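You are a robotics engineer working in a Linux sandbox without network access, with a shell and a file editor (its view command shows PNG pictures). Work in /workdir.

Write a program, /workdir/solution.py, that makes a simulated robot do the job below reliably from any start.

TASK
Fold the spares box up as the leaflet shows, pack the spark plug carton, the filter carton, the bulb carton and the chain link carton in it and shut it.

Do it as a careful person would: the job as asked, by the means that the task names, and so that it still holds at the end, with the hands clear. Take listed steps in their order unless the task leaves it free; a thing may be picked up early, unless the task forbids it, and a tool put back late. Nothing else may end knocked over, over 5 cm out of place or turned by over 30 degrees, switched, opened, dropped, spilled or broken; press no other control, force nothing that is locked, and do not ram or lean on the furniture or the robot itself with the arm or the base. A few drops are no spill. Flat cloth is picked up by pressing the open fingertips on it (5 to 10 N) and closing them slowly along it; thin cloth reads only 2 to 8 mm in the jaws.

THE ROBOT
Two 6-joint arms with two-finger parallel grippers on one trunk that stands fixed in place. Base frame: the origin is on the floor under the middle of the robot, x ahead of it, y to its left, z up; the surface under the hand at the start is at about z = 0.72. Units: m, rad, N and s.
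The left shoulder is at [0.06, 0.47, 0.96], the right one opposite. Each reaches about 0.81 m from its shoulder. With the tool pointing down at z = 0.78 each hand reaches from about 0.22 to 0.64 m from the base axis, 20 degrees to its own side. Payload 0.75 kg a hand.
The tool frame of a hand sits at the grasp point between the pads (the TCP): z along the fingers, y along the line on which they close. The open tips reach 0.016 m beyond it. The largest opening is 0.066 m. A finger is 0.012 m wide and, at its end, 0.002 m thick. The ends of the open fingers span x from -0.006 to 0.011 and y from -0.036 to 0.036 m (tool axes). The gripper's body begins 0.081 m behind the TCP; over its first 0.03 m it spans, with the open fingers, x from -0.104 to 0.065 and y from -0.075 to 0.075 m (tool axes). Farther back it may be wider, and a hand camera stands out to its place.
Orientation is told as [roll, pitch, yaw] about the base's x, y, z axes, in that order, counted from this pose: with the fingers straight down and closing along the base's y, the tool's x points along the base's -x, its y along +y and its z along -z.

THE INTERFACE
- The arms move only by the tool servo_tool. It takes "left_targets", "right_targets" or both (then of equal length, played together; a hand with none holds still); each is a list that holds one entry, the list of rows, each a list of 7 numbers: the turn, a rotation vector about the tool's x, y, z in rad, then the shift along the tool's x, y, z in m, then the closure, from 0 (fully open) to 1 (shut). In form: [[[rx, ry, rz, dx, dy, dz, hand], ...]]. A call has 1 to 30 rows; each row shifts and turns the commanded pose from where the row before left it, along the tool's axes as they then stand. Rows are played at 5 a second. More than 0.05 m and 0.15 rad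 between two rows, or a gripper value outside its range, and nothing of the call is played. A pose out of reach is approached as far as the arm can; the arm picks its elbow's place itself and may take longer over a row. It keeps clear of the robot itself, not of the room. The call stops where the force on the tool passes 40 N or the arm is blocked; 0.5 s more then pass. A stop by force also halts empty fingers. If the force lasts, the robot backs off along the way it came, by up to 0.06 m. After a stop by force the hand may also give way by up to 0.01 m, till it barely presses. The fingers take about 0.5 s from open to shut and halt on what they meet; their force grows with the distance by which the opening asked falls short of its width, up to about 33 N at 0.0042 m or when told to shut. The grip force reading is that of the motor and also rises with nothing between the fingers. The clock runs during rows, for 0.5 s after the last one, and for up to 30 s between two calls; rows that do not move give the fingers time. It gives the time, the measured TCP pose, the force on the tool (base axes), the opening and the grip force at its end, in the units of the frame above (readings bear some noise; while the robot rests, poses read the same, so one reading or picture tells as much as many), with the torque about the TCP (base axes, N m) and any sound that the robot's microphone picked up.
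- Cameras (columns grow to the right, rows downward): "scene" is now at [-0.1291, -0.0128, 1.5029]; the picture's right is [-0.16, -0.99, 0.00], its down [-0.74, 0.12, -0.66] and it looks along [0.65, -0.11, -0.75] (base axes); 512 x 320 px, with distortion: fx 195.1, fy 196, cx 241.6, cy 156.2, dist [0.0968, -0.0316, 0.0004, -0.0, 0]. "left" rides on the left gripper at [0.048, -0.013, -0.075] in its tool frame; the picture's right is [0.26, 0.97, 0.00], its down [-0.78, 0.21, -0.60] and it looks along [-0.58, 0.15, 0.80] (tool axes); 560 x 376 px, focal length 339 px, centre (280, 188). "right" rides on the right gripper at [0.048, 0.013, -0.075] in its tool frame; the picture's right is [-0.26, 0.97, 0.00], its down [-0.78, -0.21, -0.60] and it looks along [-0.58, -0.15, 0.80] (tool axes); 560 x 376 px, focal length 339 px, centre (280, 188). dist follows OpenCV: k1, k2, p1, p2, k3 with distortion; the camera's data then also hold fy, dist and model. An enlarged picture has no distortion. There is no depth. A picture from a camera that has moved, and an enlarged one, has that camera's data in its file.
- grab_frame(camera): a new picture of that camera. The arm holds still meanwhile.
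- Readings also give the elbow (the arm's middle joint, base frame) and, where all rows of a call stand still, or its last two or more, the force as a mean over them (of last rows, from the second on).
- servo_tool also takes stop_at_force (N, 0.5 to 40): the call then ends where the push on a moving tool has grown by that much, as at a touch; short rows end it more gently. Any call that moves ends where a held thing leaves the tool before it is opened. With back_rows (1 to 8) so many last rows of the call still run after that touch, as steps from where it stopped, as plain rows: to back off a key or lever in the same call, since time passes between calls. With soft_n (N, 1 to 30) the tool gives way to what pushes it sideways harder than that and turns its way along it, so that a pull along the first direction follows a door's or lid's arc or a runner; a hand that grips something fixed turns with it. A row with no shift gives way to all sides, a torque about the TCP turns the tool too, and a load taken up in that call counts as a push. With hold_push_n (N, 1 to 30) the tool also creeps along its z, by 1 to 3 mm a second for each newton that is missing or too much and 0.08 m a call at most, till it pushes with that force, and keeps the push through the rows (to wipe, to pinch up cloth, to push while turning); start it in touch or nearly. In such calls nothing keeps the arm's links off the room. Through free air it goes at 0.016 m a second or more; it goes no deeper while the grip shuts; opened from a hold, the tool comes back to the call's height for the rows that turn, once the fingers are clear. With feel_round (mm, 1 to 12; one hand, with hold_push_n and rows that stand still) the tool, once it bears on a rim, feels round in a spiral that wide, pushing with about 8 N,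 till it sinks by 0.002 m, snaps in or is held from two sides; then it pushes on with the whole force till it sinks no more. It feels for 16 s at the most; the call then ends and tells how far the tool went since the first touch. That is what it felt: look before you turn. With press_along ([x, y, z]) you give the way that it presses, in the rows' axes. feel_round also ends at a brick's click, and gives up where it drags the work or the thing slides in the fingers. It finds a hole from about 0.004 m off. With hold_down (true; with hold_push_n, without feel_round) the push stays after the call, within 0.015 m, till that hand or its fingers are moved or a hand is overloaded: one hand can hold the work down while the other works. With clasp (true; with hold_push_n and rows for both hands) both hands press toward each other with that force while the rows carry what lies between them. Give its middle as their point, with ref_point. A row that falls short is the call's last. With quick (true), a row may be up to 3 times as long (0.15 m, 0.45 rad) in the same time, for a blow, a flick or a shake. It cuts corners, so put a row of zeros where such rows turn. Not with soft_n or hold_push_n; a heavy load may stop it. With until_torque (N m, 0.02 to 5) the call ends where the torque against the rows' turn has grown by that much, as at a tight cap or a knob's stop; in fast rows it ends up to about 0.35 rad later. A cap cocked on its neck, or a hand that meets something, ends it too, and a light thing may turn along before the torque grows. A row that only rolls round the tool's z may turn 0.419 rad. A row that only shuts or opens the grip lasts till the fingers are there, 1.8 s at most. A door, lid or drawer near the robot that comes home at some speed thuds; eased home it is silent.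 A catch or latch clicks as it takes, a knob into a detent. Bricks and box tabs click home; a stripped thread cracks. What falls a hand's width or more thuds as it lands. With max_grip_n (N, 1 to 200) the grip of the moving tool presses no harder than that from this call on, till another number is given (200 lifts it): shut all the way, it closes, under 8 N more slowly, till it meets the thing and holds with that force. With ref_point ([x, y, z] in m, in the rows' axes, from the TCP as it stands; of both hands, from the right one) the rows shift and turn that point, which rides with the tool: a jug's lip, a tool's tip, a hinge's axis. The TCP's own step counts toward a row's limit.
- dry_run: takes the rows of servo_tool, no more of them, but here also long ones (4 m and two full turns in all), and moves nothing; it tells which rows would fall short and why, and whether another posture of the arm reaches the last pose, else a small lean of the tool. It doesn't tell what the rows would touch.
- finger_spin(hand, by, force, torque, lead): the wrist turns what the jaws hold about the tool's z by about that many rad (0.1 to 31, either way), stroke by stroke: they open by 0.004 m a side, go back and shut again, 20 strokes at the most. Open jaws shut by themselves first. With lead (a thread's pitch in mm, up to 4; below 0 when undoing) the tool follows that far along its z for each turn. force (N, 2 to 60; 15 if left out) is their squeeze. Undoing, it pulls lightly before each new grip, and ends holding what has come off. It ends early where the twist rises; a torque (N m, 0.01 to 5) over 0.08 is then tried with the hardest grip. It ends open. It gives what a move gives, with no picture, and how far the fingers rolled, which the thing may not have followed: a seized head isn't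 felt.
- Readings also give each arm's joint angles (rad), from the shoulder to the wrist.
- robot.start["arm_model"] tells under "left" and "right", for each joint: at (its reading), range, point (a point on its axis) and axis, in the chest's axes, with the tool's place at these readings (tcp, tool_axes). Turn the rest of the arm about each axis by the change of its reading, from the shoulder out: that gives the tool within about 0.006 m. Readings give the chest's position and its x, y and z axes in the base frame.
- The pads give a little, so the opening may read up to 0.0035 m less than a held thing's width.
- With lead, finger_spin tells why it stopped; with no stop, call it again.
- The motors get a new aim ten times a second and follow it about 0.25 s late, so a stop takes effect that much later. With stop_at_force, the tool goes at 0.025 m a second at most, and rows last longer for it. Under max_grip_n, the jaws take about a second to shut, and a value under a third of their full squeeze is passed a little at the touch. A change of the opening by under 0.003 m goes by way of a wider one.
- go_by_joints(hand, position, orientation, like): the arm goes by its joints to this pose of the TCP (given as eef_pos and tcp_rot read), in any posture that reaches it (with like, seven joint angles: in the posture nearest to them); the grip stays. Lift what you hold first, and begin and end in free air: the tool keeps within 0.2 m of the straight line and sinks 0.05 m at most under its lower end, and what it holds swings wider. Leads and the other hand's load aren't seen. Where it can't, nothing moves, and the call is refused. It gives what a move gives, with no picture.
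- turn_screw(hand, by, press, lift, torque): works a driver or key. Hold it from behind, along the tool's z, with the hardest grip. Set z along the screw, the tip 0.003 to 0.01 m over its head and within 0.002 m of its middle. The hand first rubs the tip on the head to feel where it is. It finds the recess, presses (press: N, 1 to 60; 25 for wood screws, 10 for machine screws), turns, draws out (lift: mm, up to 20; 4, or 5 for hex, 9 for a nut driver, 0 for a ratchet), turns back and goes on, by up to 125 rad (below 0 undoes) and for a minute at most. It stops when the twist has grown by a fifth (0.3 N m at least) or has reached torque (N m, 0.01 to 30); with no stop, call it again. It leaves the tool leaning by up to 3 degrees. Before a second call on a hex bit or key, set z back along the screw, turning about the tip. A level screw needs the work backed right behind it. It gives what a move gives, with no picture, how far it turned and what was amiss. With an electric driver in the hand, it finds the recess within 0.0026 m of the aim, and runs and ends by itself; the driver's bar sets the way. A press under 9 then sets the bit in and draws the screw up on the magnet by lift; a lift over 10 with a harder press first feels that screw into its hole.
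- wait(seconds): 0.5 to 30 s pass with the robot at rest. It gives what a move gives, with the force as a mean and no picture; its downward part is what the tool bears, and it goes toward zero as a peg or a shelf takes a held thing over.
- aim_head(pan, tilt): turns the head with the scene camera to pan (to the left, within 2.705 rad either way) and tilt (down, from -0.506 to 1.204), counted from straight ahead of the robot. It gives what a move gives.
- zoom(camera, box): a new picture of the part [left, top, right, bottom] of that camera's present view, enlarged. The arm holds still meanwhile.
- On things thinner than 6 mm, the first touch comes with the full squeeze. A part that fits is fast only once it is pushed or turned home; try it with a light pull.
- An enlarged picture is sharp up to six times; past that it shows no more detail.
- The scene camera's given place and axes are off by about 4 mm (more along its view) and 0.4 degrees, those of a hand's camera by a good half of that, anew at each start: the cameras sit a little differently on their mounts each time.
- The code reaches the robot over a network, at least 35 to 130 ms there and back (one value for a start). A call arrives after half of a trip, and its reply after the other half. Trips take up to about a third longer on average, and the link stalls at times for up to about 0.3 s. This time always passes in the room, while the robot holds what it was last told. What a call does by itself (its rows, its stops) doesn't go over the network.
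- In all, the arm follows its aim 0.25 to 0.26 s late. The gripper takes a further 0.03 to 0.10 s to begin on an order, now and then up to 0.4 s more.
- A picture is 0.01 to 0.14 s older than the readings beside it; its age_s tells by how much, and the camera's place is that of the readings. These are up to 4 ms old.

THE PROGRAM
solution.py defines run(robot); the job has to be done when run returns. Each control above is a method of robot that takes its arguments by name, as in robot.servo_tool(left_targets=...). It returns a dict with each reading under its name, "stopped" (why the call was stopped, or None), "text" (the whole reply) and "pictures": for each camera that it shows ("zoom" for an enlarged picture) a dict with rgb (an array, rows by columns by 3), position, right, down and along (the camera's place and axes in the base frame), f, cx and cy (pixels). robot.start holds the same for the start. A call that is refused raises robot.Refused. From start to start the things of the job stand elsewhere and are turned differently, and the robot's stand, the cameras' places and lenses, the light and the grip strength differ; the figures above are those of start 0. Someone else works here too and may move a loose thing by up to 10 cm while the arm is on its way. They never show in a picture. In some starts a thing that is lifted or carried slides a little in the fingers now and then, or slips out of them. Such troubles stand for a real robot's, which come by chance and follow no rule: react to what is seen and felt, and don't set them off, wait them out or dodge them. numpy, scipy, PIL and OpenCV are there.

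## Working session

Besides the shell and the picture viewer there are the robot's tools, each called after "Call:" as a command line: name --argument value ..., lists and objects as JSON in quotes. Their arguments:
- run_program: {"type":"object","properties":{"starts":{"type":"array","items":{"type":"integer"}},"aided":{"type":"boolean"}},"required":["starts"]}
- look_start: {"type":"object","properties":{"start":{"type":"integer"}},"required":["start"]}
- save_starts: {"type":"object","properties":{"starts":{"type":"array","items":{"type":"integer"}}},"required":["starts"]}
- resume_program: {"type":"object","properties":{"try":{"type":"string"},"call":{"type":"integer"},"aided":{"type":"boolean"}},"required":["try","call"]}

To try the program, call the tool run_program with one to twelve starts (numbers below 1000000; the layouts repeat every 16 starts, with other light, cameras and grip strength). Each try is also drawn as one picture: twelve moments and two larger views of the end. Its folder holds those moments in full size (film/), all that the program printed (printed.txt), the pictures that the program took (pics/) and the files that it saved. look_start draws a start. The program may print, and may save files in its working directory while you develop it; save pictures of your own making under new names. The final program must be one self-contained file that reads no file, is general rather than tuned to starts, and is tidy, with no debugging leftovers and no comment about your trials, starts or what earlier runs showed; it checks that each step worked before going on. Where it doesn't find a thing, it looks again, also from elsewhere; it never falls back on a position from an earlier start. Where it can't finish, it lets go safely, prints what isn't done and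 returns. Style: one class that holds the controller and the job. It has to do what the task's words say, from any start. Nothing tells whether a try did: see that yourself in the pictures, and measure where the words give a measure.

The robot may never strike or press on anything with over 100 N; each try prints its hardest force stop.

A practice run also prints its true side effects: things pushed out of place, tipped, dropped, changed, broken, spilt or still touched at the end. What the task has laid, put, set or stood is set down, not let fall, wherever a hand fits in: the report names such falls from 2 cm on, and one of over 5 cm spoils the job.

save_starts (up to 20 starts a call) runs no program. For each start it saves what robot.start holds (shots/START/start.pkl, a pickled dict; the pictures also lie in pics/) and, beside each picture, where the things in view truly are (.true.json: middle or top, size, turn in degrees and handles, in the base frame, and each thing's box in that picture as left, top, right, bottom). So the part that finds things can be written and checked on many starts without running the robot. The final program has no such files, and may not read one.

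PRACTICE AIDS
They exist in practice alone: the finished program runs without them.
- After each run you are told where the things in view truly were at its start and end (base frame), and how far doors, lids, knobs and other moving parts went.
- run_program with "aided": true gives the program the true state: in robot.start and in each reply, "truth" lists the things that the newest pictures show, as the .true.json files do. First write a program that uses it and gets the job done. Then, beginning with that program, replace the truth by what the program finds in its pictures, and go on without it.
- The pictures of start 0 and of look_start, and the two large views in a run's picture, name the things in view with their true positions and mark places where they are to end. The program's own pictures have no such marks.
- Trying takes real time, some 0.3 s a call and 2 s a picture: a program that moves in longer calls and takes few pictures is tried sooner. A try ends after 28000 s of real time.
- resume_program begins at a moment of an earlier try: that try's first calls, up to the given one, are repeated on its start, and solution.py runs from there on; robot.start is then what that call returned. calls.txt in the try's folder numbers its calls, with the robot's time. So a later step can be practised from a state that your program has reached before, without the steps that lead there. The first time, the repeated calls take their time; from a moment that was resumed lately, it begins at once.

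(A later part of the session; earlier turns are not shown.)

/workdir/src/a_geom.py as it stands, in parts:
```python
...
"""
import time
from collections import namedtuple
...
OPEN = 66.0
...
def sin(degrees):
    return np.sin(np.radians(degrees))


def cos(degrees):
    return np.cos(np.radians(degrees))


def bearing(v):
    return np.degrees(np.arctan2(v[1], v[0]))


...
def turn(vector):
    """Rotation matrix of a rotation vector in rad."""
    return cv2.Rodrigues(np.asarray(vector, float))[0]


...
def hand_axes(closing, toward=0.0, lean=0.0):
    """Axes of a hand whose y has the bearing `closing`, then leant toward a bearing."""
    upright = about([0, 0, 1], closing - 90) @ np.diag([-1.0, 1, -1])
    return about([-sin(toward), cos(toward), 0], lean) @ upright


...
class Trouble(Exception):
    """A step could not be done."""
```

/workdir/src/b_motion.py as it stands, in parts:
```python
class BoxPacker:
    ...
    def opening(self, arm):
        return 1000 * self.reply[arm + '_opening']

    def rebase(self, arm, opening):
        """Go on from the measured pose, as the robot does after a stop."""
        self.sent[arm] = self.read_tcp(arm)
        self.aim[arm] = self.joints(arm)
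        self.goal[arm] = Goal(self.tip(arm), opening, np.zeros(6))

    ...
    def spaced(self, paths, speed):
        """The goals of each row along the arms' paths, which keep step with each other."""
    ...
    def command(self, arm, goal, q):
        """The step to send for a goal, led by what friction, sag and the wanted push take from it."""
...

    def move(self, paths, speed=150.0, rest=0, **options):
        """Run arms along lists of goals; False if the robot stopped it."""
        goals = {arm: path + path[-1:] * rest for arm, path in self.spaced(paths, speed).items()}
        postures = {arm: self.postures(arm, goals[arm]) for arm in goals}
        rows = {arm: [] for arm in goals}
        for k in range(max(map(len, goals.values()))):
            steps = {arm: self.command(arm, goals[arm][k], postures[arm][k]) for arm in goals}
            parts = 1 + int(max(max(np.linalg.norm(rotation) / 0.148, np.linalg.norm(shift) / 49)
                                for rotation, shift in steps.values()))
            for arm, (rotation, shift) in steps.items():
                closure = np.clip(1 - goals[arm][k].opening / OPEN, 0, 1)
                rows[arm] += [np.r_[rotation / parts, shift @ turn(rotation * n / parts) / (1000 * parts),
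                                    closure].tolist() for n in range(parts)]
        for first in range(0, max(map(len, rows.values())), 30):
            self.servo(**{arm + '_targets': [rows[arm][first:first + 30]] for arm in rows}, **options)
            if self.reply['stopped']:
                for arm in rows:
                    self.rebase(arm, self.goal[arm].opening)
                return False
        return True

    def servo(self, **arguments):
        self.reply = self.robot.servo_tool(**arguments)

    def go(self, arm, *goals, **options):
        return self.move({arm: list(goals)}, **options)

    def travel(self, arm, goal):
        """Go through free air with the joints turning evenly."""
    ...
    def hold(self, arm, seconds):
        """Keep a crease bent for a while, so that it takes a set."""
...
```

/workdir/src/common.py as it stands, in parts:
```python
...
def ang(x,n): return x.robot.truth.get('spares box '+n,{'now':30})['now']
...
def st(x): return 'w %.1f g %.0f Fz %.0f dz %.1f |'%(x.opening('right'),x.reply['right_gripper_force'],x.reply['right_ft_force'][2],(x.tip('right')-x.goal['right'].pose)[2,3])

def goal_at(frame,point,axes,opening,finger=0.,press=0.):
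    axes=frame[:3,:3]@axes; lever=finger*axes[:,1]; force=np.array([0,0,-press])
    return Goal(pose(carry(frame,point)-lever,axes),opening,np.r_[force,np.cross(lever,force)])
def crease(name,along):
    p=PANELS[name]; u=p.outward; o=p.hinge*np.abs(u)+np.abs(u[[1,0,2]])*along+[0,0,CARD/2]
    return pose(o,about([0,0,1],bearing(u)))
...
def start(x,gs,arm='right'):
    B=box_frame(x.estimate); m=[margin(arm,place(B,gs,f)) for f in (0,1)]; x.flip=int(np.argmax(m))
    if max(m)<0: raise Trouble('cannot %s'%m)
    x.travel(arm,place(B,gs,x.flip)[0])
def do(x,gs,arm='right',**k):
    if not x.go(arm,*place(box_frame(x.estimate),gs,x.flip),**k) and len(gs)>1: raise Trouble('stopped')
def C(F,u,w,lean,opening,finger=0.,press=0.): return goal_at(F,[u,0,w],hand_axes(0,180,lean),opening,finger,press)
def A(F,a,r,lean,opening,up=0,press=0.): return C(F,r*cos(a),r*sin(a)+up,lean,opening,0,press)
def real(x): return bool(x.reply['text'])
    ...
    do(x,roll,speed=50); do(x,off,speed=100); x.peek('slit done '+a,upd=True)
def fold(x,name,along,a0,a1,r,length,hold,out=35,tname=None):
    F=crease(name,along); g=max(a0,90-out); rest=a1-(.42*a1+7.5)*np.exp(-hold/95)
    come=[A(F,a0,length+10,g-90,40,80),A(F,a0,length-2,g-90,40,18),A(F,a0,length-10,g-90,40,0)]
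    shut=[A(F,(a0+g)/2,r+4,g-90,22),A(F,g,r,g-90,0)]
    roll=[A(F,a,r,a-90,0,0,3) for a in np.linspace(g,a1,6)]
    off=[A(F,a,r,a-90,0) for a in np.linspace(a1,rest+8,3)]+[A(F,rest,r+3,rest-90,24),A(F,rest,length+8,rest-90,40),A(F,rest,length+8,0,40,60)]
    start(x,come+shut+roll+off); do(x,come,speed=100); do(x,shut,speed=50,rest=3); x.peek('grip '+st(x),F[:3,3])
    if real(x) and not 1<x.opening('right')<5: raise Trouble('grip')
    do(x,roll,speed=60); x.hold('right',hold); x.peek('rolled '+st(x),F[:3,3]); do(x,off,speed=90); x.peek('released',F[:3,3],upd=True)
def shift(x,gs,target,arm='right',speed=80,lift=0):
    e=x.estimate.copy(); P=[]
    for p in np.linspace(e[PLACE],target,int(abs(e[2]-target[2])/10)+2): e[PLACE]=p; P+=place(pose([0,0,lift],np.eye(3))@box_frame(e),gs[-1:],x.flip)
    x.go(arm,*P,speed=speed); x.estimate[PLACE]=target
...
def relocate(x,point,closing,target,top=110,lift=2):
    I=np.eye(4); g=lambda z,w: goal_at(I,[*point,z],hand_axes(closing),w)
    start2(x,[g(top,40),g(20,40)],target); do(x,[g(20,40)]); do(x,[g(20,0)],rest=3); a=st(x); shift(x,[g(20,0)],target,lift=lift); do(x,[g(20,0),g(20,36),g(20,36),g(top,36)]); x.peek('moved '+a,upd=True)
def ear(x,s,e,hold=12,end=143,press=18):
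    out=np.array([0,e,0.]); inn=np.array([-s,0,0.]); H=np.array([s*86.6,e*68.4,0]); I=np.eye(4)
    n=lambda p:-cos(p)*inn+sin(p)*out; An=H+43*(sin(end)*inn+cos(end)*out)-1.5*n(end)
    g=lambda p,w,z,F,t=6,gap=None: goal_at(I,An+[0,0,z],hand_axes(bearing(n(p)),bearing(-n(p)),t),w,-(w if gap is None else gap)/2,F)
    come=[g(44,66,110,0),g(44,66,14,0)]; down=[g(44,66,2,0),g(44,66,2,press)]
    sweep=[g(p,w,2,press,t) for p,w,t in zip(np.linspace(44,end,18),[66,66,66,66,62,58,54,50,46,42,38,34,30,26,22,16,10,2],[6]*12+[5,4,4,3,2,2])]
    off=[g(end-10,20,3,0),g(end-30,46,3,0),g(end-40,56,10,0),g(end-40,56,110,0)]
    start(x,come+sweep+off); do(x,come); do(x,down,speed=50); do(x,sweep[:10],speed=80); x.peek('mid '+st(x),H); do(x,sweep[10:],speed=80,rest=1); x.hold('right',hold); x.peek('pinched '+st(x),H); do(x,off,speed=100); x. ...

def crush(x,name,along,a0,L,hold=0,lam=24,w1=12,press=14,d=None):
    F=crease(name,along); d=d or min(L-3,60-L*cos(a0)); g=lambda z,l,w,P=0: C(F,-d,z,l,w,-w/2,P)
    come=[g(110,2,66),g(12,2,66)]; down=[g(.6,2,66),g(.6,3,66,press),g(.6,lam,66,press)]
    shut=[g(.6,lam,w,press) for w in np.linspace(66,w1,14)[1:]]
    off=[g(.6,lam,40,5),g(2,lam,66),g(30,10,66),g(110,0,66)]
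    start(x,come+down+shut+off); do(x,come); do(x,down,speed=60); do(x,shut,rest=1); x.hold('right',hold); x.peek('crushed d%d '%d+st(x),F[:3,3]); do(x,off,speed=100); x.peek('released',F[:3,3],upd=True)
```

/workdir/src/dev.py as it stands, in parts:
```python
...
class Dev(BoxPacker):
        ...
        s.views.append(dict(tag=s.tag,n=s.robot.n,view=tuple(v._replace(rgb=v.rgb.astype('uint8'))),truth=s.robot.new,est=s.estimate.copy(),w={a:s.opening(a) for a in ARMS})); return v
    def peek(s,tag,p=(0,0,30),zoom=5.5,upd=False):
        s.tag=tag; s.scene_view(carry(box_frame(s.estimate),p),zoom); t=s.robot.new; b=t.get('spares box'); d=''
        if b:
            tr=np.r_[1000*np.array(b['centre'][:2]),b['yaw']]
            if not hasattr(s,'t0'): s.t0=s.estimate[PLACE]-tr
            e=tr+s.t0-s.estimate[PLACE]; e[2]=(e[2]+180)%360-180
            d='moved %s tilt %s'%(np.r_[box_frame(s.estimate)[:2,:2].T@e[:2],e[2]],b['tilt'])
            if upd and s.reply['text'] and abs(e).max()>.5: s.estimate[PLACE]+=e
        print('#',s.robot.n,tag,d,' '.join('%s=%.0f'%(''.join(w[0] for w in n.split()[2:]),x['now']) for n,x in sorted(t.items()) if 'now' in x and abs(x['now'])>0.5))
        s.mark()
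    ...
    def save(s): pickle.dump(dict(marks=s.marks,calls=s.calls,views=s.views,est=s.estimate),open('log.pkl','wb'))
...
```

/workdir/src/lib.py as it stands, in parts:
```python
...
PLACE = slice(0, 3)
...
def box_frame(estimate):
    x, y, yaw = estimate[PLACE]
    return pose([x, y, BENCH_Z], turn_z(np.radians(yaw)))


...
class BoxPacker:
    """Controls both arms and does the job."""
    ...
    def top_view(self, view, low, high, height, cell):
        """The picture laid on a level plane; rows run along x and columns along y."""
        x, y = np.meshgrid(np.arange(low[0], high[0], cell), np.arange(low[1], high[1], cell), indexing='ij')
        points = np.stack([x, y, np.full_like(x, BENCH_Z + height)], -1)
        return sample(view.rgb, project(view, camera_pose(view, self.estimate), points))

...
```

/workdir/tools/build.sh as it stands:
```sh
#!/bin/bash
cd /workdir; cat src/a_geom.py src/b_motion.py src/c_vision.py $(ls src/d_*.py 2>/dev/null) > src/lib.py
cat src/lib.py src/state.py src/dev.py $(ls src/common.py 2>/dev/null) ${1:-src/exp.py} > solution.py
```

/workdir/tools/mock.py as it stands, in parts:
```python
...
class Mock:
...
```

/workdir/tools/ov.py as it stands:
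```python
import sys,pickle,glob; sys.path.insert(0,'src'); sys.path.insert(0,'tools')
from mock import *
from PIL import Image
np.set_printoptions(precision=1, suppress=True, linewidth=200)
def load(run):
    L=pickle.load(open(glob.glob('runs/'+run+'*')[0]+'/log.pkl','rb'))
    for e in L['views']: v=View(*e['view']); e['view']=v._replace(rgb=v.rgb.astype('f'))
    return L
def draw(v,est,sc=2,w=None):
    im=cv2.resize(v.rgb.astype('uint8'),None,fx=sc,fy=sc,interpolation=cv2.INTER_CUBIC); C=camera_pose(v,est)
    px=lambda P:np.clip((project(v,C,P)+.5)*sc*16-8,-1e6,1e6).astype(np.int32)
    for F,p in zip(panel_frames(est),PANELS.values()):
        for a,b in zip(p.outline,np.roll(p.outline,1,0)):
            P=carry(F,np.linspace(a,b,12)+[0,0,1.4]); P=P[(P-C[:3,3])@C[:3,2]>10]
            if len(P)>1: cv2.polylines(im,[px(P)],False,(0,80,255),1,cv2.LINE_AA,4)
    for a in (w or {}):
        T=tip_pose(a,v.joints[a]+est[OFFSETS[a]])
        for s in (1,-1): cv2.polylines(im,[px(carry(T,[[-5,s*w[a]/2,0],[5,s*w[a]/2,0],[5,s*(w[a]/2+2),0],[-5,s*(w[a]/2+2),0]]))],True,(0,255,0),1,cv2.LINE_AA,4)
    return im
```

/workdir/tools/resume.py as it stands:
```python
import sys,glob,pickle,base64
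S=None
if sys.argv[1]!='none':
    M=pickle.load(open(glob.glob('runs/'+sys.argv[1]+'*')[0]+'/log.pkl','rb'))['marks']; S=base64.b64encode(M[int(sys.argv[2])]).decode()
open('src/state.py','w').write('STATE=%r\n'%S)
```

View /workdir/tmp/m.png

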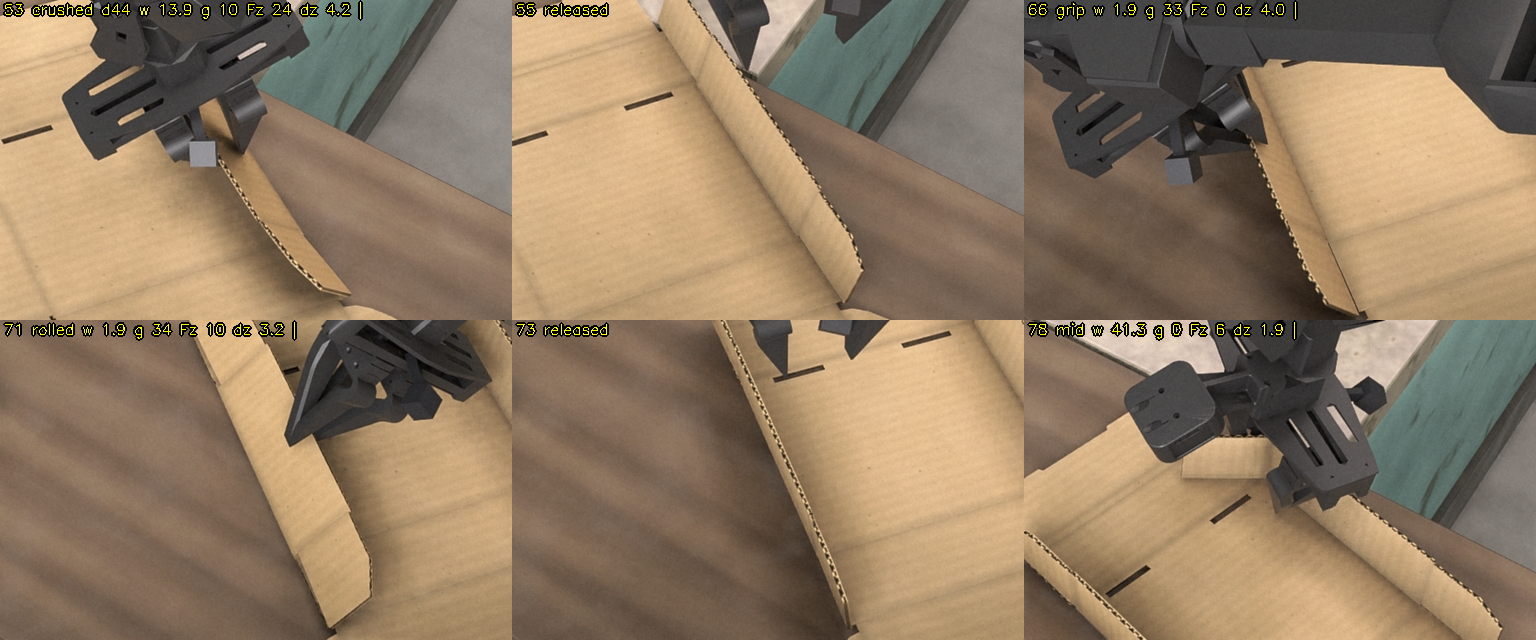

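```bash
cd /workdir
cat > tools/end.py <<'E'
import sys,glob
from PIL import Image
R=glob.glob('runs/'+sys.argv[1]+'*')[0] if sys.argv[1:] else sorted(glob.glob('runs/*'))[-1]
im=Image.open(R+'/film.png'); im.crop((0,600,1280,1000)).save('tmp/m.png')
E
python3 tools/end.py; ls runs/027_start15/film
```

```text
00_0s.png
01_11s.png
02_32s.png
03_45s.png
04_58s.png
05_76s.png
06_105s.png
07_126s.png
08_142s.png
09_181s.png
10_253s.png
11_268s.png
```

View /workdir/tmp/m.png

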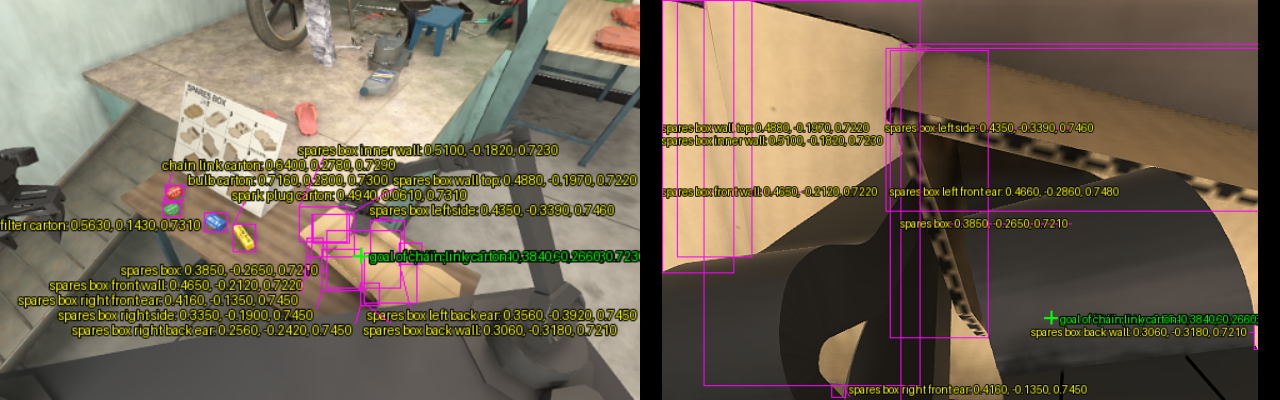

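```bash
cd /workdir; cat > tools/top.py <<'E'
import sys; sys.path.insert(0,'tools')
from ov import *
L=load(sys.argv[1]); b=BoxPacker(Mock(0)); b.estimate=L['est']; v=[e for e in L['views'] if e['n']==int(sys.argv[2])][0]['view']
t=np.nan_to_num(b.top_view(v,[150,-700],[800,250],0,1))[::-1,::-1].astype('uint8').copy()
for x in range(200,800,100):
    for y in range(-600,300,100): cv2.circle(t,(249-y,799-x),2,(0,255,0),-1); cv2.putText(t,'%d,%d'%(x/100,y/100),(252-y,799-x),0,.35,(0,255,0))
Image.fromarray(t).save('tmp/m.png')
E
python3 tools/top.py 026 3; grep -h -o '"name": "box leaflet"[^}]*' shots/*/pics/*scene*.true.json | cut -c24-130 | head -16
```

```text
"centre": [0.779, 0.088, 0.853], "size": [0.42, 0.193, 0.265], "yaw": -136.0, "tilt": 0, "foot_top_z": [0.7
"centre": [0.695, 0.03, 0.853], "size": [0.42, 0.193, 0.265], "yaw": -131.0, "tilt": 0, "foot_top_z": [0.72
"centre": [0.676, -0.018, 0.853], "size": [0.42, 0.193, 0.265], "yaw": -135.0, "tilt": 0, "foot_top_z": [0.
"centre": [0.676, 0.053, 0.853], "size": [0.42, 0.193, 0.265], "yaw": -135.0, "tilt": 0, "foot_top_z": [0.7
"centre": [0.746, -0.018, 0.853], "size": [0.42, 0.193, 0.265], "yaw": -135.0, "tilt": 0, "foot_top_z": [0.
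"centre": [0.613, 0.09, 0.853], "size": [0.42, 0.193, 0.265], "yaw": -138.0, "tilt": 0, "foot_top_z": [0.72
```

View /workdir/tmp/m.png

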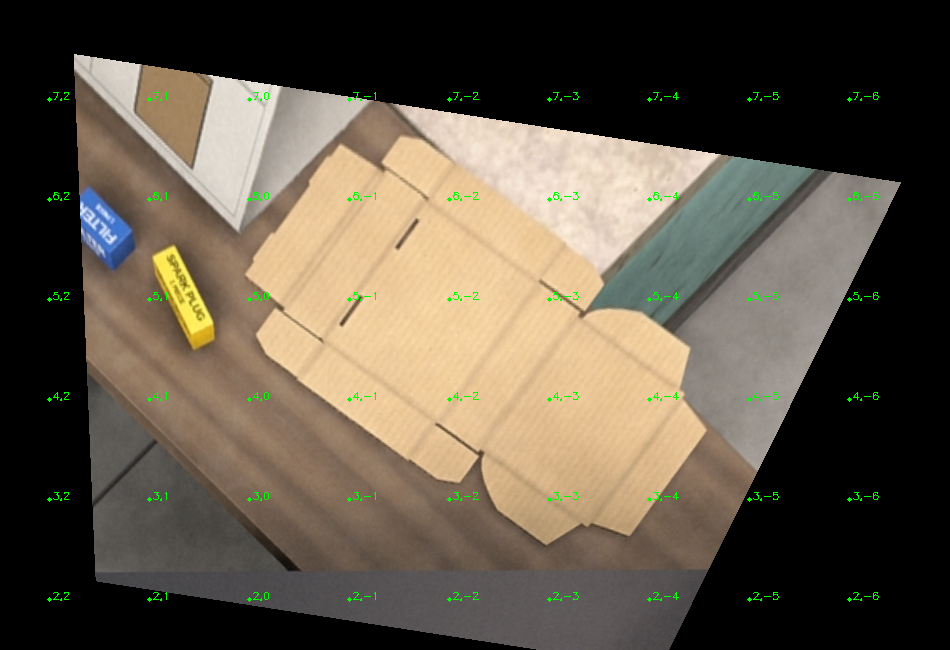

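```bash
cd /workdir
python3 - <<'E'
s=open('src/b_motion.py').read()
a=s.index('    def move('); b=s.index('    def servo(')
s=s[:a]+'''    def move(self, paths, speed=150.0, rest=0, **options):
        """Run arms along lists of goals; False if force or a block stopped it."""
        goals = {arm: path + path[-1:] * rest for arm, path in self.spaced(paths, speed).items()}
        postures = {arm: self.postures(arm, goals[arm]) for arm in goals}
        count, done = max(map(len, goals.values())), 0
        while done < count:
            rows, numbers = {arm: [] for arm in goals}, []
            while done < count and len(numbers) < 27:
                steps = {arm: self.command(arm, goals[arm][done], postures[arm][done]) for arm in goals}
                parts = 1 + int(max(max(np.linalg.norm(rotation) / 0.148, np.linalg.norm(shift) / 49)
                                    for rotation, shift in steps.values()))
                for arm, (rotation, shift) in steps.items():
                    closure = np.clip(1 - goals[arm][done].opening / OPEN, 0, 1)
                    rows[arm] += [np.r_[rotation / parts, shift @ turn(rotation * n / parts) / (1000 * parts),
                                        closure].tolist() for n in range(parts)]
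                done += 1
                numbers += [done] * parts
            self.servo(**{arm + '_targets': [rows[arm]] for arm in rows}, **options)
            if self.reply['stopped']:
                for arm in rows:
                    self.rebase(arm, self.goal[arm].opening)
                if 'left the tool' not in self.reply['stopped']:
                    return False
                row = re.search(r'row (\\d+)', self.reply['stopped'])
                done = numbers[min(int(row.group(1)), len(numbers)) - 1] if row else done
        return True

'''+s[b:]
open('src/b_motion.py','w').write(s)
s=open('src/a_geom.py').read().replace('import time','import re\nimport time'); open('src/a_geom.py','w').write(s)
s=open('src/common.py').read()
s=s[:s.index('def crush')]
a=s.index('def fold('); b=s.index('def shift(')
s=s[:a]+'''def T(F,a,r,lean,w,press=0,du=0): return C(F,r*cos(a)+1.4*sin(a)+du,r*sin(a)-1.4*cos(a),lean,w,w/2,press)
def fold(x,name,along,a0,a1,length,hold=10,out=35,top=132,dz=0):
    F=crease(name,along); g=max(a0,90-out); rest=.62*a1-4.3; r=length-14
    come=[A(F,a0,length+10,g-90,40,80+dz),A(F,a0,length-2,g-90,40,18+dz),A(F,a0,length-10,g-90,40,dz)]
    shut=[A(F,(a0+g)/2,r,g-90,22,dz),A(F,g,r,g-90,0,dz)]
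    roll=[A(F,a,r,a-90,0,0,3) for a in np.linspace(g,top,6)]
    push=[T(F,top,r,top-90,8,5),T(F,top+4,r,top-100,20,7),T(F,top+8,r,top-112,32,8),T(F,(top+8+a1)/2,r,12,32,8),T(F,a1,r,3,32,8)]
    off=[T(F,135,r,3,32,2),T(F,115,r,3,32),T(F,rest,r,0,32,0,8),T(F,rest,r+70,0,32,0,10)]
    start(x,come+shut+roll+push+off); do(x,come,speed=100); do(x,shut,speed=50,rest=3); a=st(x)
    if real(x) and not 1<x.opening('right')<8: x.peek(a); raise Trouble('grip')
    do(x,roll,speed=60); x.peek('rolled '+a+st(x),F[:3,3]); do(x,push,speed=60,rest=1); x.hold('right',hold); x.peek('pushed '+st(x),F[:3,3]); do(x,off,speed=70); x.peek('released',F[:3,3],upd=True)
'''+s[b:s.index('def ear(')]+'''def ear(x,s,e,hold=12,end=143,press=24,extra=20):
    out=np.array([0,e,0.]); inn=np.array([-s,0,0.]); H=np.array([s*86.6,e*68.4,0]); I=np.eye(4)
    n=lambda p:-cos(p)*inn+sin(p)*out; An=H+43*(sin(end)*inn+cos(end)*out)-1.5*n(end)
    g=lambda p,w,z,F,t=6: goal_at(I,An+[0,0,z],hand_axes(bearing(n(p)),bearing(-n(p)),t),w,-w/2,F)
    come=[g(44,66,110,0),g(44,66,14,0)]; down=[g(44,66,2,0),g(44,66,2,press)]; end+=extra
    sweep=[g(p,w,2,press,t) for p,w,t in zip(np.linspace(44,end,20),[66,66,66,66,66,62,58,54,50,46,42,38,34,30,26,22,18,14,9,4],[6]*14+[5,4,4,3,2,2])]
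    off=[g(end-5,24,2,12),g(end-15,46,2,12),g(end-30,66,2,12),g(end-30,66,4,0),g(end-30,66,110,0)]
    start(x,come+sweep+off); do(x,come); do(x,down,speed=50); do(x,sweep,speed=80,rest=1); x.hold('right',hold); x.peek('pinched '+st(x),H); do(x,off,speed=100); x.peek('ear done',upd=True)
'''
open('src/common.py','w').write(s)
E
cat > src/exp.py <<'E'
def experiment(x):
    fold(x,('side',1),0,81,150,47.6,4); fold(x,('side',-1),0,81,150,47.6,10)
    for (s,e),h in zip(((-1,-1),(1,-1),(1,1),(-1,1)),(10,5,2,10)): ear(x,s,e,hold=h)
E
python3 tools/resume.py 027 73; tools/build.sh; python3 tools/mock.py 15
```

```text
t 121.80000000000001 []
left [-0.24, -0.23, 1.98, -0.0, 1.4, -0.24] [-0.24, -0.23, 1.98, -0.0, 1.4, -0.24]
right [0.29, 0.24, 1.28, -0.66, 0.61, -2.66] [0.83, 0.85, 2.04, 1.12, 1.33, 0.87]
```

Call:
resume_program --try "027_start15" --call 73 --aided true

```text
start 15: the program ran to its end; ended at 399 s after 48 calls; force stops 0; side effects: none; picture: runs/028_start15/film.png
truly, at the start (base frame, m): spares box middle [0.487, -0.185, 0.721], turned 144.0 degrees; spark plug carton middle [0.494, 0.061, 0.731], turned -153.0 degrees; spares box inside top [0.486, -0.187, 0.723], turned 144.0 degrees; filter carton middle [0.563, 0.143, 0.731], turned 45.0 degrees; bulb carton middle [0.716, 0.28, 0.73], turned 124.0 degrees; chain link carton middle [0.64, 0.278, 0.729], turned 122.0 degrees; spares box right side middle [0.398, -0.12, 0.721], turned to 0.0 degrees (shut 90.0, open 0.0); spares box right back ear middle [0.342, -0.197, 0.721], turned to 0.0 degrees (shut 90.0, open 0.0); spares box right front ear middle [0.456, -0.042, 0.721], turned to -0.0 degrees (shut 90.0, open 0.0); spares box right lid wing middle [0.294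, -0.279, 0.721], turned to 0.0 degrees (shut 90.0, open 0.0); spares box back wall middle [0.43, -0.263, 0.721], turned to -0.0 degrees (shut 90.0, open 0.0); spares box front wall middle [0.544, -0.108, 0.721], turned to -0.0 degrees (shut 90.0, open 0.0); spares box wall top middle [0.56, -0.086, 0.721], turned to -0.0 degrees (shut 90.0, open 0.0); spares box lid middle [0.376, -0.335, 0.721], turned to -0.0 degrees (shut 90.0, open 0.0); spares box inner wall middle [0.576, -0.065, 0.721], turned to -0.0 degrees (shut 90.0, open 0.0); spares box left side middle [0.576, -0.251, 0.721], turned to 0.0 degrees (shut 90.0, open 0.0)
truly, at the end (base frame, m): spares box middle [0.383, -0.263, 0.721], turned 128.0 degrees; spark plug carton middle [0.494, 0.061, 0.731], turned -153.0 degrees; spares box inside top [0.381, -0.264, 0.723], turned 128.0 degrees; filter carton middle [0.563, 0.143, 0.731], turned 45.0 degrees; bulb carton middle [0.716, 0.28, 0.73], turned 124.0 degrees; chain link carton middle [0.64, 0.278, 0.729], turned 122.0 degrees; spares box left back ear middle [0.367, -0.358, 0.75], turned to 84.6 degrees (shut 90.0, open 0.0); spares box left side middle [0.439, -0.335, 0.745], turned to 78.7 degrees (shut 90.0, open 0.0); spares box back wall middle [0.307, -0.323, 0.721], turned to 0.0 degrees (shut 90.0, open 0.0); spares box right back ear middle [0.281, -0.253, 0.754], turned to 78.6 degrees (shut 90.0, open 0.0); spares box left front ear middle [0.482, -0.266, 0.751], turned to 73.1 degrees (shut 90.0, open 0.0); spares box right side middle [0.323, -0.188, 0.744], turned to 67.4 degrees (shut 90.0, open 0.0); spares box lid middle [0.236, -0.379, 0.721], turned to 0.0 degrees (shut 90.0, open 0.0); spares box right front ear middle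 [0.399, -0.162, 0.755], turned to 76.1 degrees (shut 90.0, open 0.0); spares box left lid wing middle [0.296, -0.459, 0.722], turned to 0.4 degrees (shut 90.0, open 0.0); spares box front wall middle [0.458, -0.204, 0.722], turned to 0.4 degrees (shut 90.0, open 0.0)
truly, parts that move: spares box right side turns from 90 (shut) to 0 (open) degrees: 0 at the start, -0.7 to 136.7 on the way, 67.4 at the end; spares box right back ear turns from 90 (shut) to 0 (open) degrees: 0 at the start, -3.9 to 143.1 on the way, 78.6 at the end; spares box right front ear turns from 90 (shut) to 0 (open) degrees: -0 at the start, -3 to 133.4 on the way, 76.1 at the end; spares box right lid wing turns from 90 (shut) to 0 (open) degrees: 0 at the start, 0 to 0.6 on the way, 0.6 at the end; spares box back wall turns from 90 (shut) to 0 (open) degrees: -0 at the start, -0.5 to 1.1 on the way, 0 at the end; spares box front wall turns from 90 (shut) to 0 (open) degrees: -0 at the start, -0 to 0.6 on the way, 0.4 at the end; spares box wall top turns from 90 (shut) to 0 (open) degrees: -0 at the start, -0.3 to 0.2 on the way, -0.2 at the end; spares box lid turns from 90 (shut) to 0 (open) degrees: -0 at the start, -0.3 to 0.2 on the way, 0 at the end
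# 78 rolled w 1.9 g 33 Fz 6 dz -0.5 |w 1.9 g 33 Fz 5 dz -1.1 | moved [-2.   0.3  0. ] tilt 0 ls=81 rbe=-1 rfe=-1 rs=132
# 80 pushed w 32.6 g 2 Fz 9 dz 0.8 | moved [-4.   0.6  0. ] tilt 0 ls=81 rbe=-3 rfe=-3 rs=137
# 82 released moved [-18.1   0.8  -1. ] tilt 0 ls=81 rbe=-1 rfe=-1 rs=81
# 87 rolled w 1.9 g 32 Fz 3 dz -1.8 |w 1.9 g 33 Fz 5 dz -1.8 | moved [-0.3 -2.   0. ] tilt 0 ls=132 rbe=-1 rfe=-1 rs=81
# 89 pushed w 31.9 g 1 Fz -0 dz -1.8 | moved [27.2 -0.8  1. ] tilt 0 lbe=-1 lfe=-1 ls=86 rbe=-1 rfe=-1 rs=81
# 91 released moved [25.  -1.5  1. ] tilt 0 lbe=-1 lfe=-1 ls=80 rbe=-1 rs=81
# 96 pinched w 3.1 g 0 Fz 10 dz 1.5 | moved [-35.4  45.1  37. ] tilt 0 iw=1 lbe=-1 lfe=127 ls=78 rbe=-1 rfe=-1 rs=80
# 98 ear done moved [-41.2  47.   35. ] tilt 0 iw=1 lbe=-1 lfe=74 ls=76 rbe=-1 rfe=-1 rs=80
# 103 pinched w 6.7 g 18 Fz 17 dz 1.3 | moved [ 13.1  19.3 -20. ] tilt 0 fw=1 iw=1 lbe=-1 lfe=74 ls=76 rbe=-1 rfe=133 rs=75
# 105 ear done moved [ 18.7  22.3 -18. ] tilt 0 iw=1 lbe=-1 lfe=74 ls=76 rbe=-1 rfe=77 rs=72
# 111 pinched w 7.0 g 24 Fz 24 dz 1.3 | moved [  4.7 -24.5  17. ] tilt 1 bw=1 lbe=-1 ls=76 rbe=143 rfe=77 rlw=1 rs=71
# 113 ear done moved [  3.  -25.9  15. ] tilt 0 lbe=-1 lfe=73 ls=76 rbe=79 rfe=76 rlw=1 rs=67
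# 119 pinched w 6.0 g 11 Fz 20 dz 1.0 | moved [-3.3 -3.8 -4. ] tilt 0 lbe=142 lfe=73 ls=83 rbe=79 rfe=76 rs=67
# 121 ear done moved [-6.8 -4.7 -3. ] tilt 0 lbe=85 lfe=73 ls=79 rbe=79 rfe=76 rs=67
```

```bash
cd /workdir
cat >> src/common.py <<'E'
def chain(L,a):
    t=np.cumsum(a); return (np.array(L)*cos(t)).sum(),(np.array(L)*sin(t)).sum(),t[-1]
def front_up(x,inward=60):
    F=crease('front',0); r=36; l=-58
    come=[C(F,r+85,70,l,50,-25),C(F,r+75,16,l,50,-25),C(F,r+6,10,l,56,-28),C(F,r,3,l,50,-25)]
    shut=[C(F,r*cos(a),r*sin(a)+1.4,l,w,-w/2) for a,w in ((0,40),(8,31),(16,22),(24,12))]+[A(F,32,r,l,0)]
    roll=[A(F,a,r,a-90,0,0,3) for a in (40,60,75,92)]
    off=[A(F,75,r,-15,0),A(F,58,r,-32,0),A(F,52,r+2,-38,24),A(F,52,115,-38,30),A(F,52,115,0,30,40)]
    start(x,come+shut+roll+off); do(x,come,speed=100); x.peek('front at',F[:3,3]); do(x,shut,speed=40,rest=3); x.peek('front grip '+st(x),F[:3,3]); do(x,roll[:2],speed=60)
    shift(x,roll[:2],x.estimate[PLACE]+np.r_[box_frame(x.estimate)[:2,1]*inward,0]); do(x,roll[2:],speed=60); x.hold('right',10); x.peek('front up '+st(x),F[:3,3]); do(x,off,speed=90); x.peek('front released',upd=True)
def front_roll(x,a0,top=66):
    F=crease('front',0); r=32; L=[48,6.9,r]
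    def H(a,w,dr=0,up=0,P=0): u,z,t=chain([48,6.9,r+dr],a); return C(F,u,z+up,t-90,w,0,P)
    def Tp(a,l,w,f,P=6,du=0): u,z,t=chain(L,a); return C(F,u+1.4*sin(t)+du,z-1.4*cos(t),l,w,f*w/2,P)
    h=(top+2)/2; come=[H((a0,0,0),44,30,30),H((a0,0,0),44,22),H((a0,0,0),44)]; shut=[H((a0,0,0),0)]
    roll=[H(a,0,0,0,3) for a in ((70,5,5),(86,12,12),(88,24,24),(88,h,h))]
    push=[Tp((88,h+1,h+1),top,10,1,5,-1),Tp((88,h+3,h+3),top-10,24,1,6,-2),Tp((88,h+6,h+6),top-25,28,1,7,-3),Tp((88,44,44),15,24,1,7,-4),Tp((88,46,46),-12,18,1,7,-5)]
    swap=[Tp((88,46,46),-12,9,1,7,-5),Tp((88,46,46),-12,0,1,7,-5),Tp((88,46,46),14,0,1,7,-5)]+[Tp((88,46,46),14,w,-1,7,-6) for w in (8,16,24,32,40,48,56)]
    down=[Tp((88,52,52),6,56,-1,7,-7),Tp((88,58,58),0,48,-1,7,-7),Tp((89,64,64),0,36,-1,7,-7)]
    pinch=[Tp((90,a,a),0,w,-1,P,-7) for a,w,P in ((68,32,6),(72,28,5),(76,24,4),(80,20,3),(84,16,2),(87,12,1),(90,7,0))]
    off=[C(F,-10,19,0,30),C(F,-10,110,0,30)]
    start(x,come+roll+push+swap+down+pinch+off); do(x,come,speed=100); do(x,shut,rest=3); a=st(x)
    if real(x) and not 1<x.opening('right')<8: x.peek(a); raise Trouble('grip')
    for n,g in (('roll',roll),('push',push),('swap',swap),('down',down),('pinch',pinch)):
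        do(x,g,speed=55,rest=1); x.peek(n+' '+st(x),F[:3,3]+[0,0,30],7)
    do(x,off); x.peek('front done',upd=True)
E
sed -i 's/def peek(s,tag,p=(0,0,30),zoom=5.5/def peek(s,tag,p=(0,0,30),zoom=5/' src/dev.py
cat > src/exp.py <<'E'
def experiment(x):
    relocate(x,[-89,0],0,[375,-333,46]); front_up(x); front_roll(x,ang(x,'front wall') if real(x) else 51)
E
python3 tools/resume.py 028 121; tools/build.sh; python3 tools/mock.py 15
```

```text
# 127 moved w 2.0 g 0 Fz 0 dz 2.6 | moved [57.4 45.6 81.9] tilt 0 iw=1 lbe=85 lfe=73 ls=79 rbe=79 rfe=76 rlw=1 rs=67

  File "solution.py", line 641, in run
  File "solution.py", line 764, in experiment
  File "solution.py", line 745, in front_up
  File "solution.py", line 686, in start
<run_path>.Trouble: cannot [-999, -999]

t 11.3 []
left [-0.24, -0.23, 1.98, -0.0, 1.4, -0.24] [-0.24, -0.23, 1.98, -0.0, 1.4, -0.24]
right [0.25, -0.03, 1.82, -0.04, 0.41, -1.14] [0.43, 0.55, 2.44, 0.06, 0.97, 1.0]
```

```bash
cd /workdir; python3 - <<'E'
s=open('src/common.py').read()
s=s.replace("r=36; l=-58","r=36; l=-54").replace("come=[C(F,r+85,70,l,50,-25),C(F,r+75,16,l,50,-25),C(F,r+6,10,l,56,-28),C(F,r,3,l,50,-25)]","come=[C(F,48,110,-10,66,-33),C(F,48,8,-20,66,-33),C(F,r,6,l,62,-31),C(F,r,3,l,52,-26)]").replace("((0,40),(8,31),(16,22),(24,12))]+[A(F,32,r,l,0)]","((0,42),(9,33),(18,23),(27,13))]+[A(F,36,r,l,0)]")
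open('src/common.py','w').write(s)
E
tools/build.sh; python3 tools/mock.py 15
```

```text
t 70.39999999999999 []
left [-0.24, -0.23, 1.98, -0.0, 1.4, -0.24] [-0.24, -0.23, 1.98, -0.0, 1.4, -0.24]
right [-0.14, -0.03, 1.05, -1.23, 0.41, -1.14] [1.08, 1.18, 2.44, 0.49, 1.72, 2.74]
```

Call:
resume_program --try "028_start15" --call 121 --aided true

```text
start 15: the program crashed; ended at 443 s after 17 calls; force stops 0; side effects: none; picture: runs/029_start15/film.png
truly, at the start (base frame, m): spares box middle [0.487, -0.185, 0.721], turned 144.0 degrees; spark plug carton middle [0.494, 0.061, 0.731], turned -153.0 degrees; spares box inside top [0.486, -0.187, 0.723], turned 144.0 degrees; filter carton middle [0.563, 0.143, 0.731], turned 45.0 degrees; bulb carton middle [0.716, 0.28, 0.73], turned 124.0 degrees; chain link carton middle [0.64, 0.278, 0.729], turned 122.0 degrees; spares box right side middle [0.398, -0.12, 0.721], turned to 0.0 degrees (shut 90.0, open 0.0); spares box right back ear middle [0.342, -0.197, 0.721], turned to 0.0 degrees (shut 90.0, open 0.0); spares box right front ear middle [0.456, -0.042, 0.721], turned to -0.0 degrees (shut 90.0, open 0.0); spares box right lid wing middle [0.294, -0.279, 0.721], turned to 0.0 degrees (shut 90.0, open 0.0); spares box back wall middle [0.43, -0.263, 0.721], turned to -0.0 degrees (shut 90.0, open 0.0); spares box front wall middle [0.544, -0.108, 0.721], turned to -0.0 degrees (shut 90.0, open 0.0); spares box wall top middle [0.56, -0.086, 0.721], turned to -0.0 degrees (shut 90.0, open 0.0); spares box lid middle [0.376, -0.335, 0.721], turned to -0.0 degrees (shut 90.0, open 0.0); spares box inner wall middle [0.576, -0.065, 0.721], turned to -0.0 degrees (shut 90.0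, open 0.0); spares box left side middle [0.576, -0.251, 0.721], turned to 0.0 degrees (shut 90.0, open 0.0)
truly, at the end (base frame, m): spares box middle [0.313, -0.28, 0.722], turned 46.0 degrees; spark plug carton middle [0.494, 0.061, 0.731], turned -153.0 degrees; spares box inside top [0.312, -0.279, 0.723], turned 46.0 degrees; filter carton middle [0.563, 0.143, 0.731], turned 45.0 degrees; bulb carton middle [0.716, 0.28, 0.73], turned 124.0 degrees; chain link carton middle [0.64, 0.278, 0.729], turned 122.0 degrees; spares box inner wall middle [0.417, -0.378, 0.742], turned to 1.3 degrees (shut 90.0, open 0.0); spares box wall top middle [0.402, -0.364, 0.724], turned to 39.2 degrees (shut 90.0, open 0.0); spares box left front ear middle [0.326, -0.378, 0.749], turned to 73.0 degrees (shut 90.0, open 0.0); spares box front wall middle [0.383, -0.346, 0.722], turned to 0.6 degrees (shut 90.0, open 0.0); spares box right front ear middle [0.416, -0.281, 0.755], turned to 76.0 degrees (shut 90.0, open 0.0); spares box left side middle [0.251, -0.345, 0.745], turned to 82.1 degrees (shut 90.0, open 0.0); spares box right side middle [0.379, -0.21, 0.744], turned to 67.4 degrees (shut 90.0, open 0.0); spares box left back ear middle [0.218, -0.277, 0.749], turned to 84.3 degrees (shut 90.0, open 0.0); spares box right back ear middle [0.309, -0.177, 0.754], turned to 78.4 degrees (shut 90.0, open 0.0); spares box back wall middle [0.244, -0.214, 0.722], turned to 0.1 degrees (shut 90.0, open 0.0)
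truly, parts that move: spares box right side turns from 90 (shut) to 0 (open) degrees: 0 at the start, 0 to 136.7 on the way, 67.4 at the end; spares box right back ear turns from 90 (shut) to 0 (open) degrees: 0 at the start, -3.6 to 143.1 on the way, 78.4 at the end; spares box right front ear turns from 90 (shut) to 0 (open) degrees: -0 at the start, -3 to 133.4 on the way, 76 at the end; spares box right lid wing turns from 90 (shut) to 0 (open) degrees: 0 at the start, 0 to 0.6 on the way, 0.6 at the end; spares box back wall turns from 90 (shut) to 0 (open) degrees: -0 at the start, -0.5 to 4.3 on the way, 0.1 at the end; spares box front wall turns from 90 (shut) to 0 (open) degrees: -0 at the start, -0 to 13.2 on the way, 0.6 at the end; spares box wall top turns from 90 (shut) to 0 (open) degrees: -0 at the start, -0.3 to 69.8 on the way, 39.2 at the end; spares box lid turns from 90 (shut) to 0 (open) degrees: -0 at the start, -0.3 to 0.1 on the way, 0 at the end
# 127 moved w 1.9 g 33 Fz 6 dz -2.9 | moved [-2.2 -5.  -0.1] tilt 0 lbe=85 lfe=73 ls=82 rbe=78 rfe=76 rs=67
# 130 front at moved [0. 0. 0.] tilt 0 lbe=85 lfe=73 ls=82 rbe=78 rfe=76 rs=67
# 132 front grip w 2.4 g 29 Fz -5 dz -2.5 | moved [-1.2 15.6  0. ] tilt 2 bw=2 fw=12 iw=5 lbe=84 lfe=73 ls=82 rbe=78 rfe=76 rs=67 wt=16
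# 136 front up w 2.4 g 29 Fz -3 dz -1.9 | moved [ 1.  45.4 -1. ] tilt 6 bw=4 fw=12 iw=4 lbe=84 lfe=73 ls=82 rbe=78 rfe=76 rs=67 wt=70
# 138 front released moved [-1.4 29.1  0. ] tilt 0 fw=1 iw=1 lbe=84 lfe=73 ls=82 rbe=78 rfe=76 rs=67 wt=39
Traceback (most recent call last):
  File "solution.py", line 641, in run
    try: experiment(x)
         ~~~~~~~~~~^^^
  File "solution.py", line 764, in experiment
    relocate(x,[-89,0],0,[375,-333,46]); front_up(x); front_roll(x,ang(x,'front wall') if real(x) else 51)
                                                      ~~~~~~~~~~^^^^^^^^^^^^^^^^^^^^^^^^^^^^^^^^^^^^^^^^^^
  File "solution.py", line 758, in front_roll
    start(x,come+roll+push+swap+down+pinch+off); do(x,come,speed=100); do(x,shut,rest=3); a=st(x)
    ~~~~~^^^^^^^^^^^^^^^^^^^^^^^^^^^^^^^^^^^^^^
  File "solution.py", line 686, in start
    if max(m)<0: raise Trouble('cannot %s'%m)
                 ^^^^^^^^^^^^^^^^^^^^^^^^^^^^
<run_path>.Trouble: cannot [-999, -999]
```

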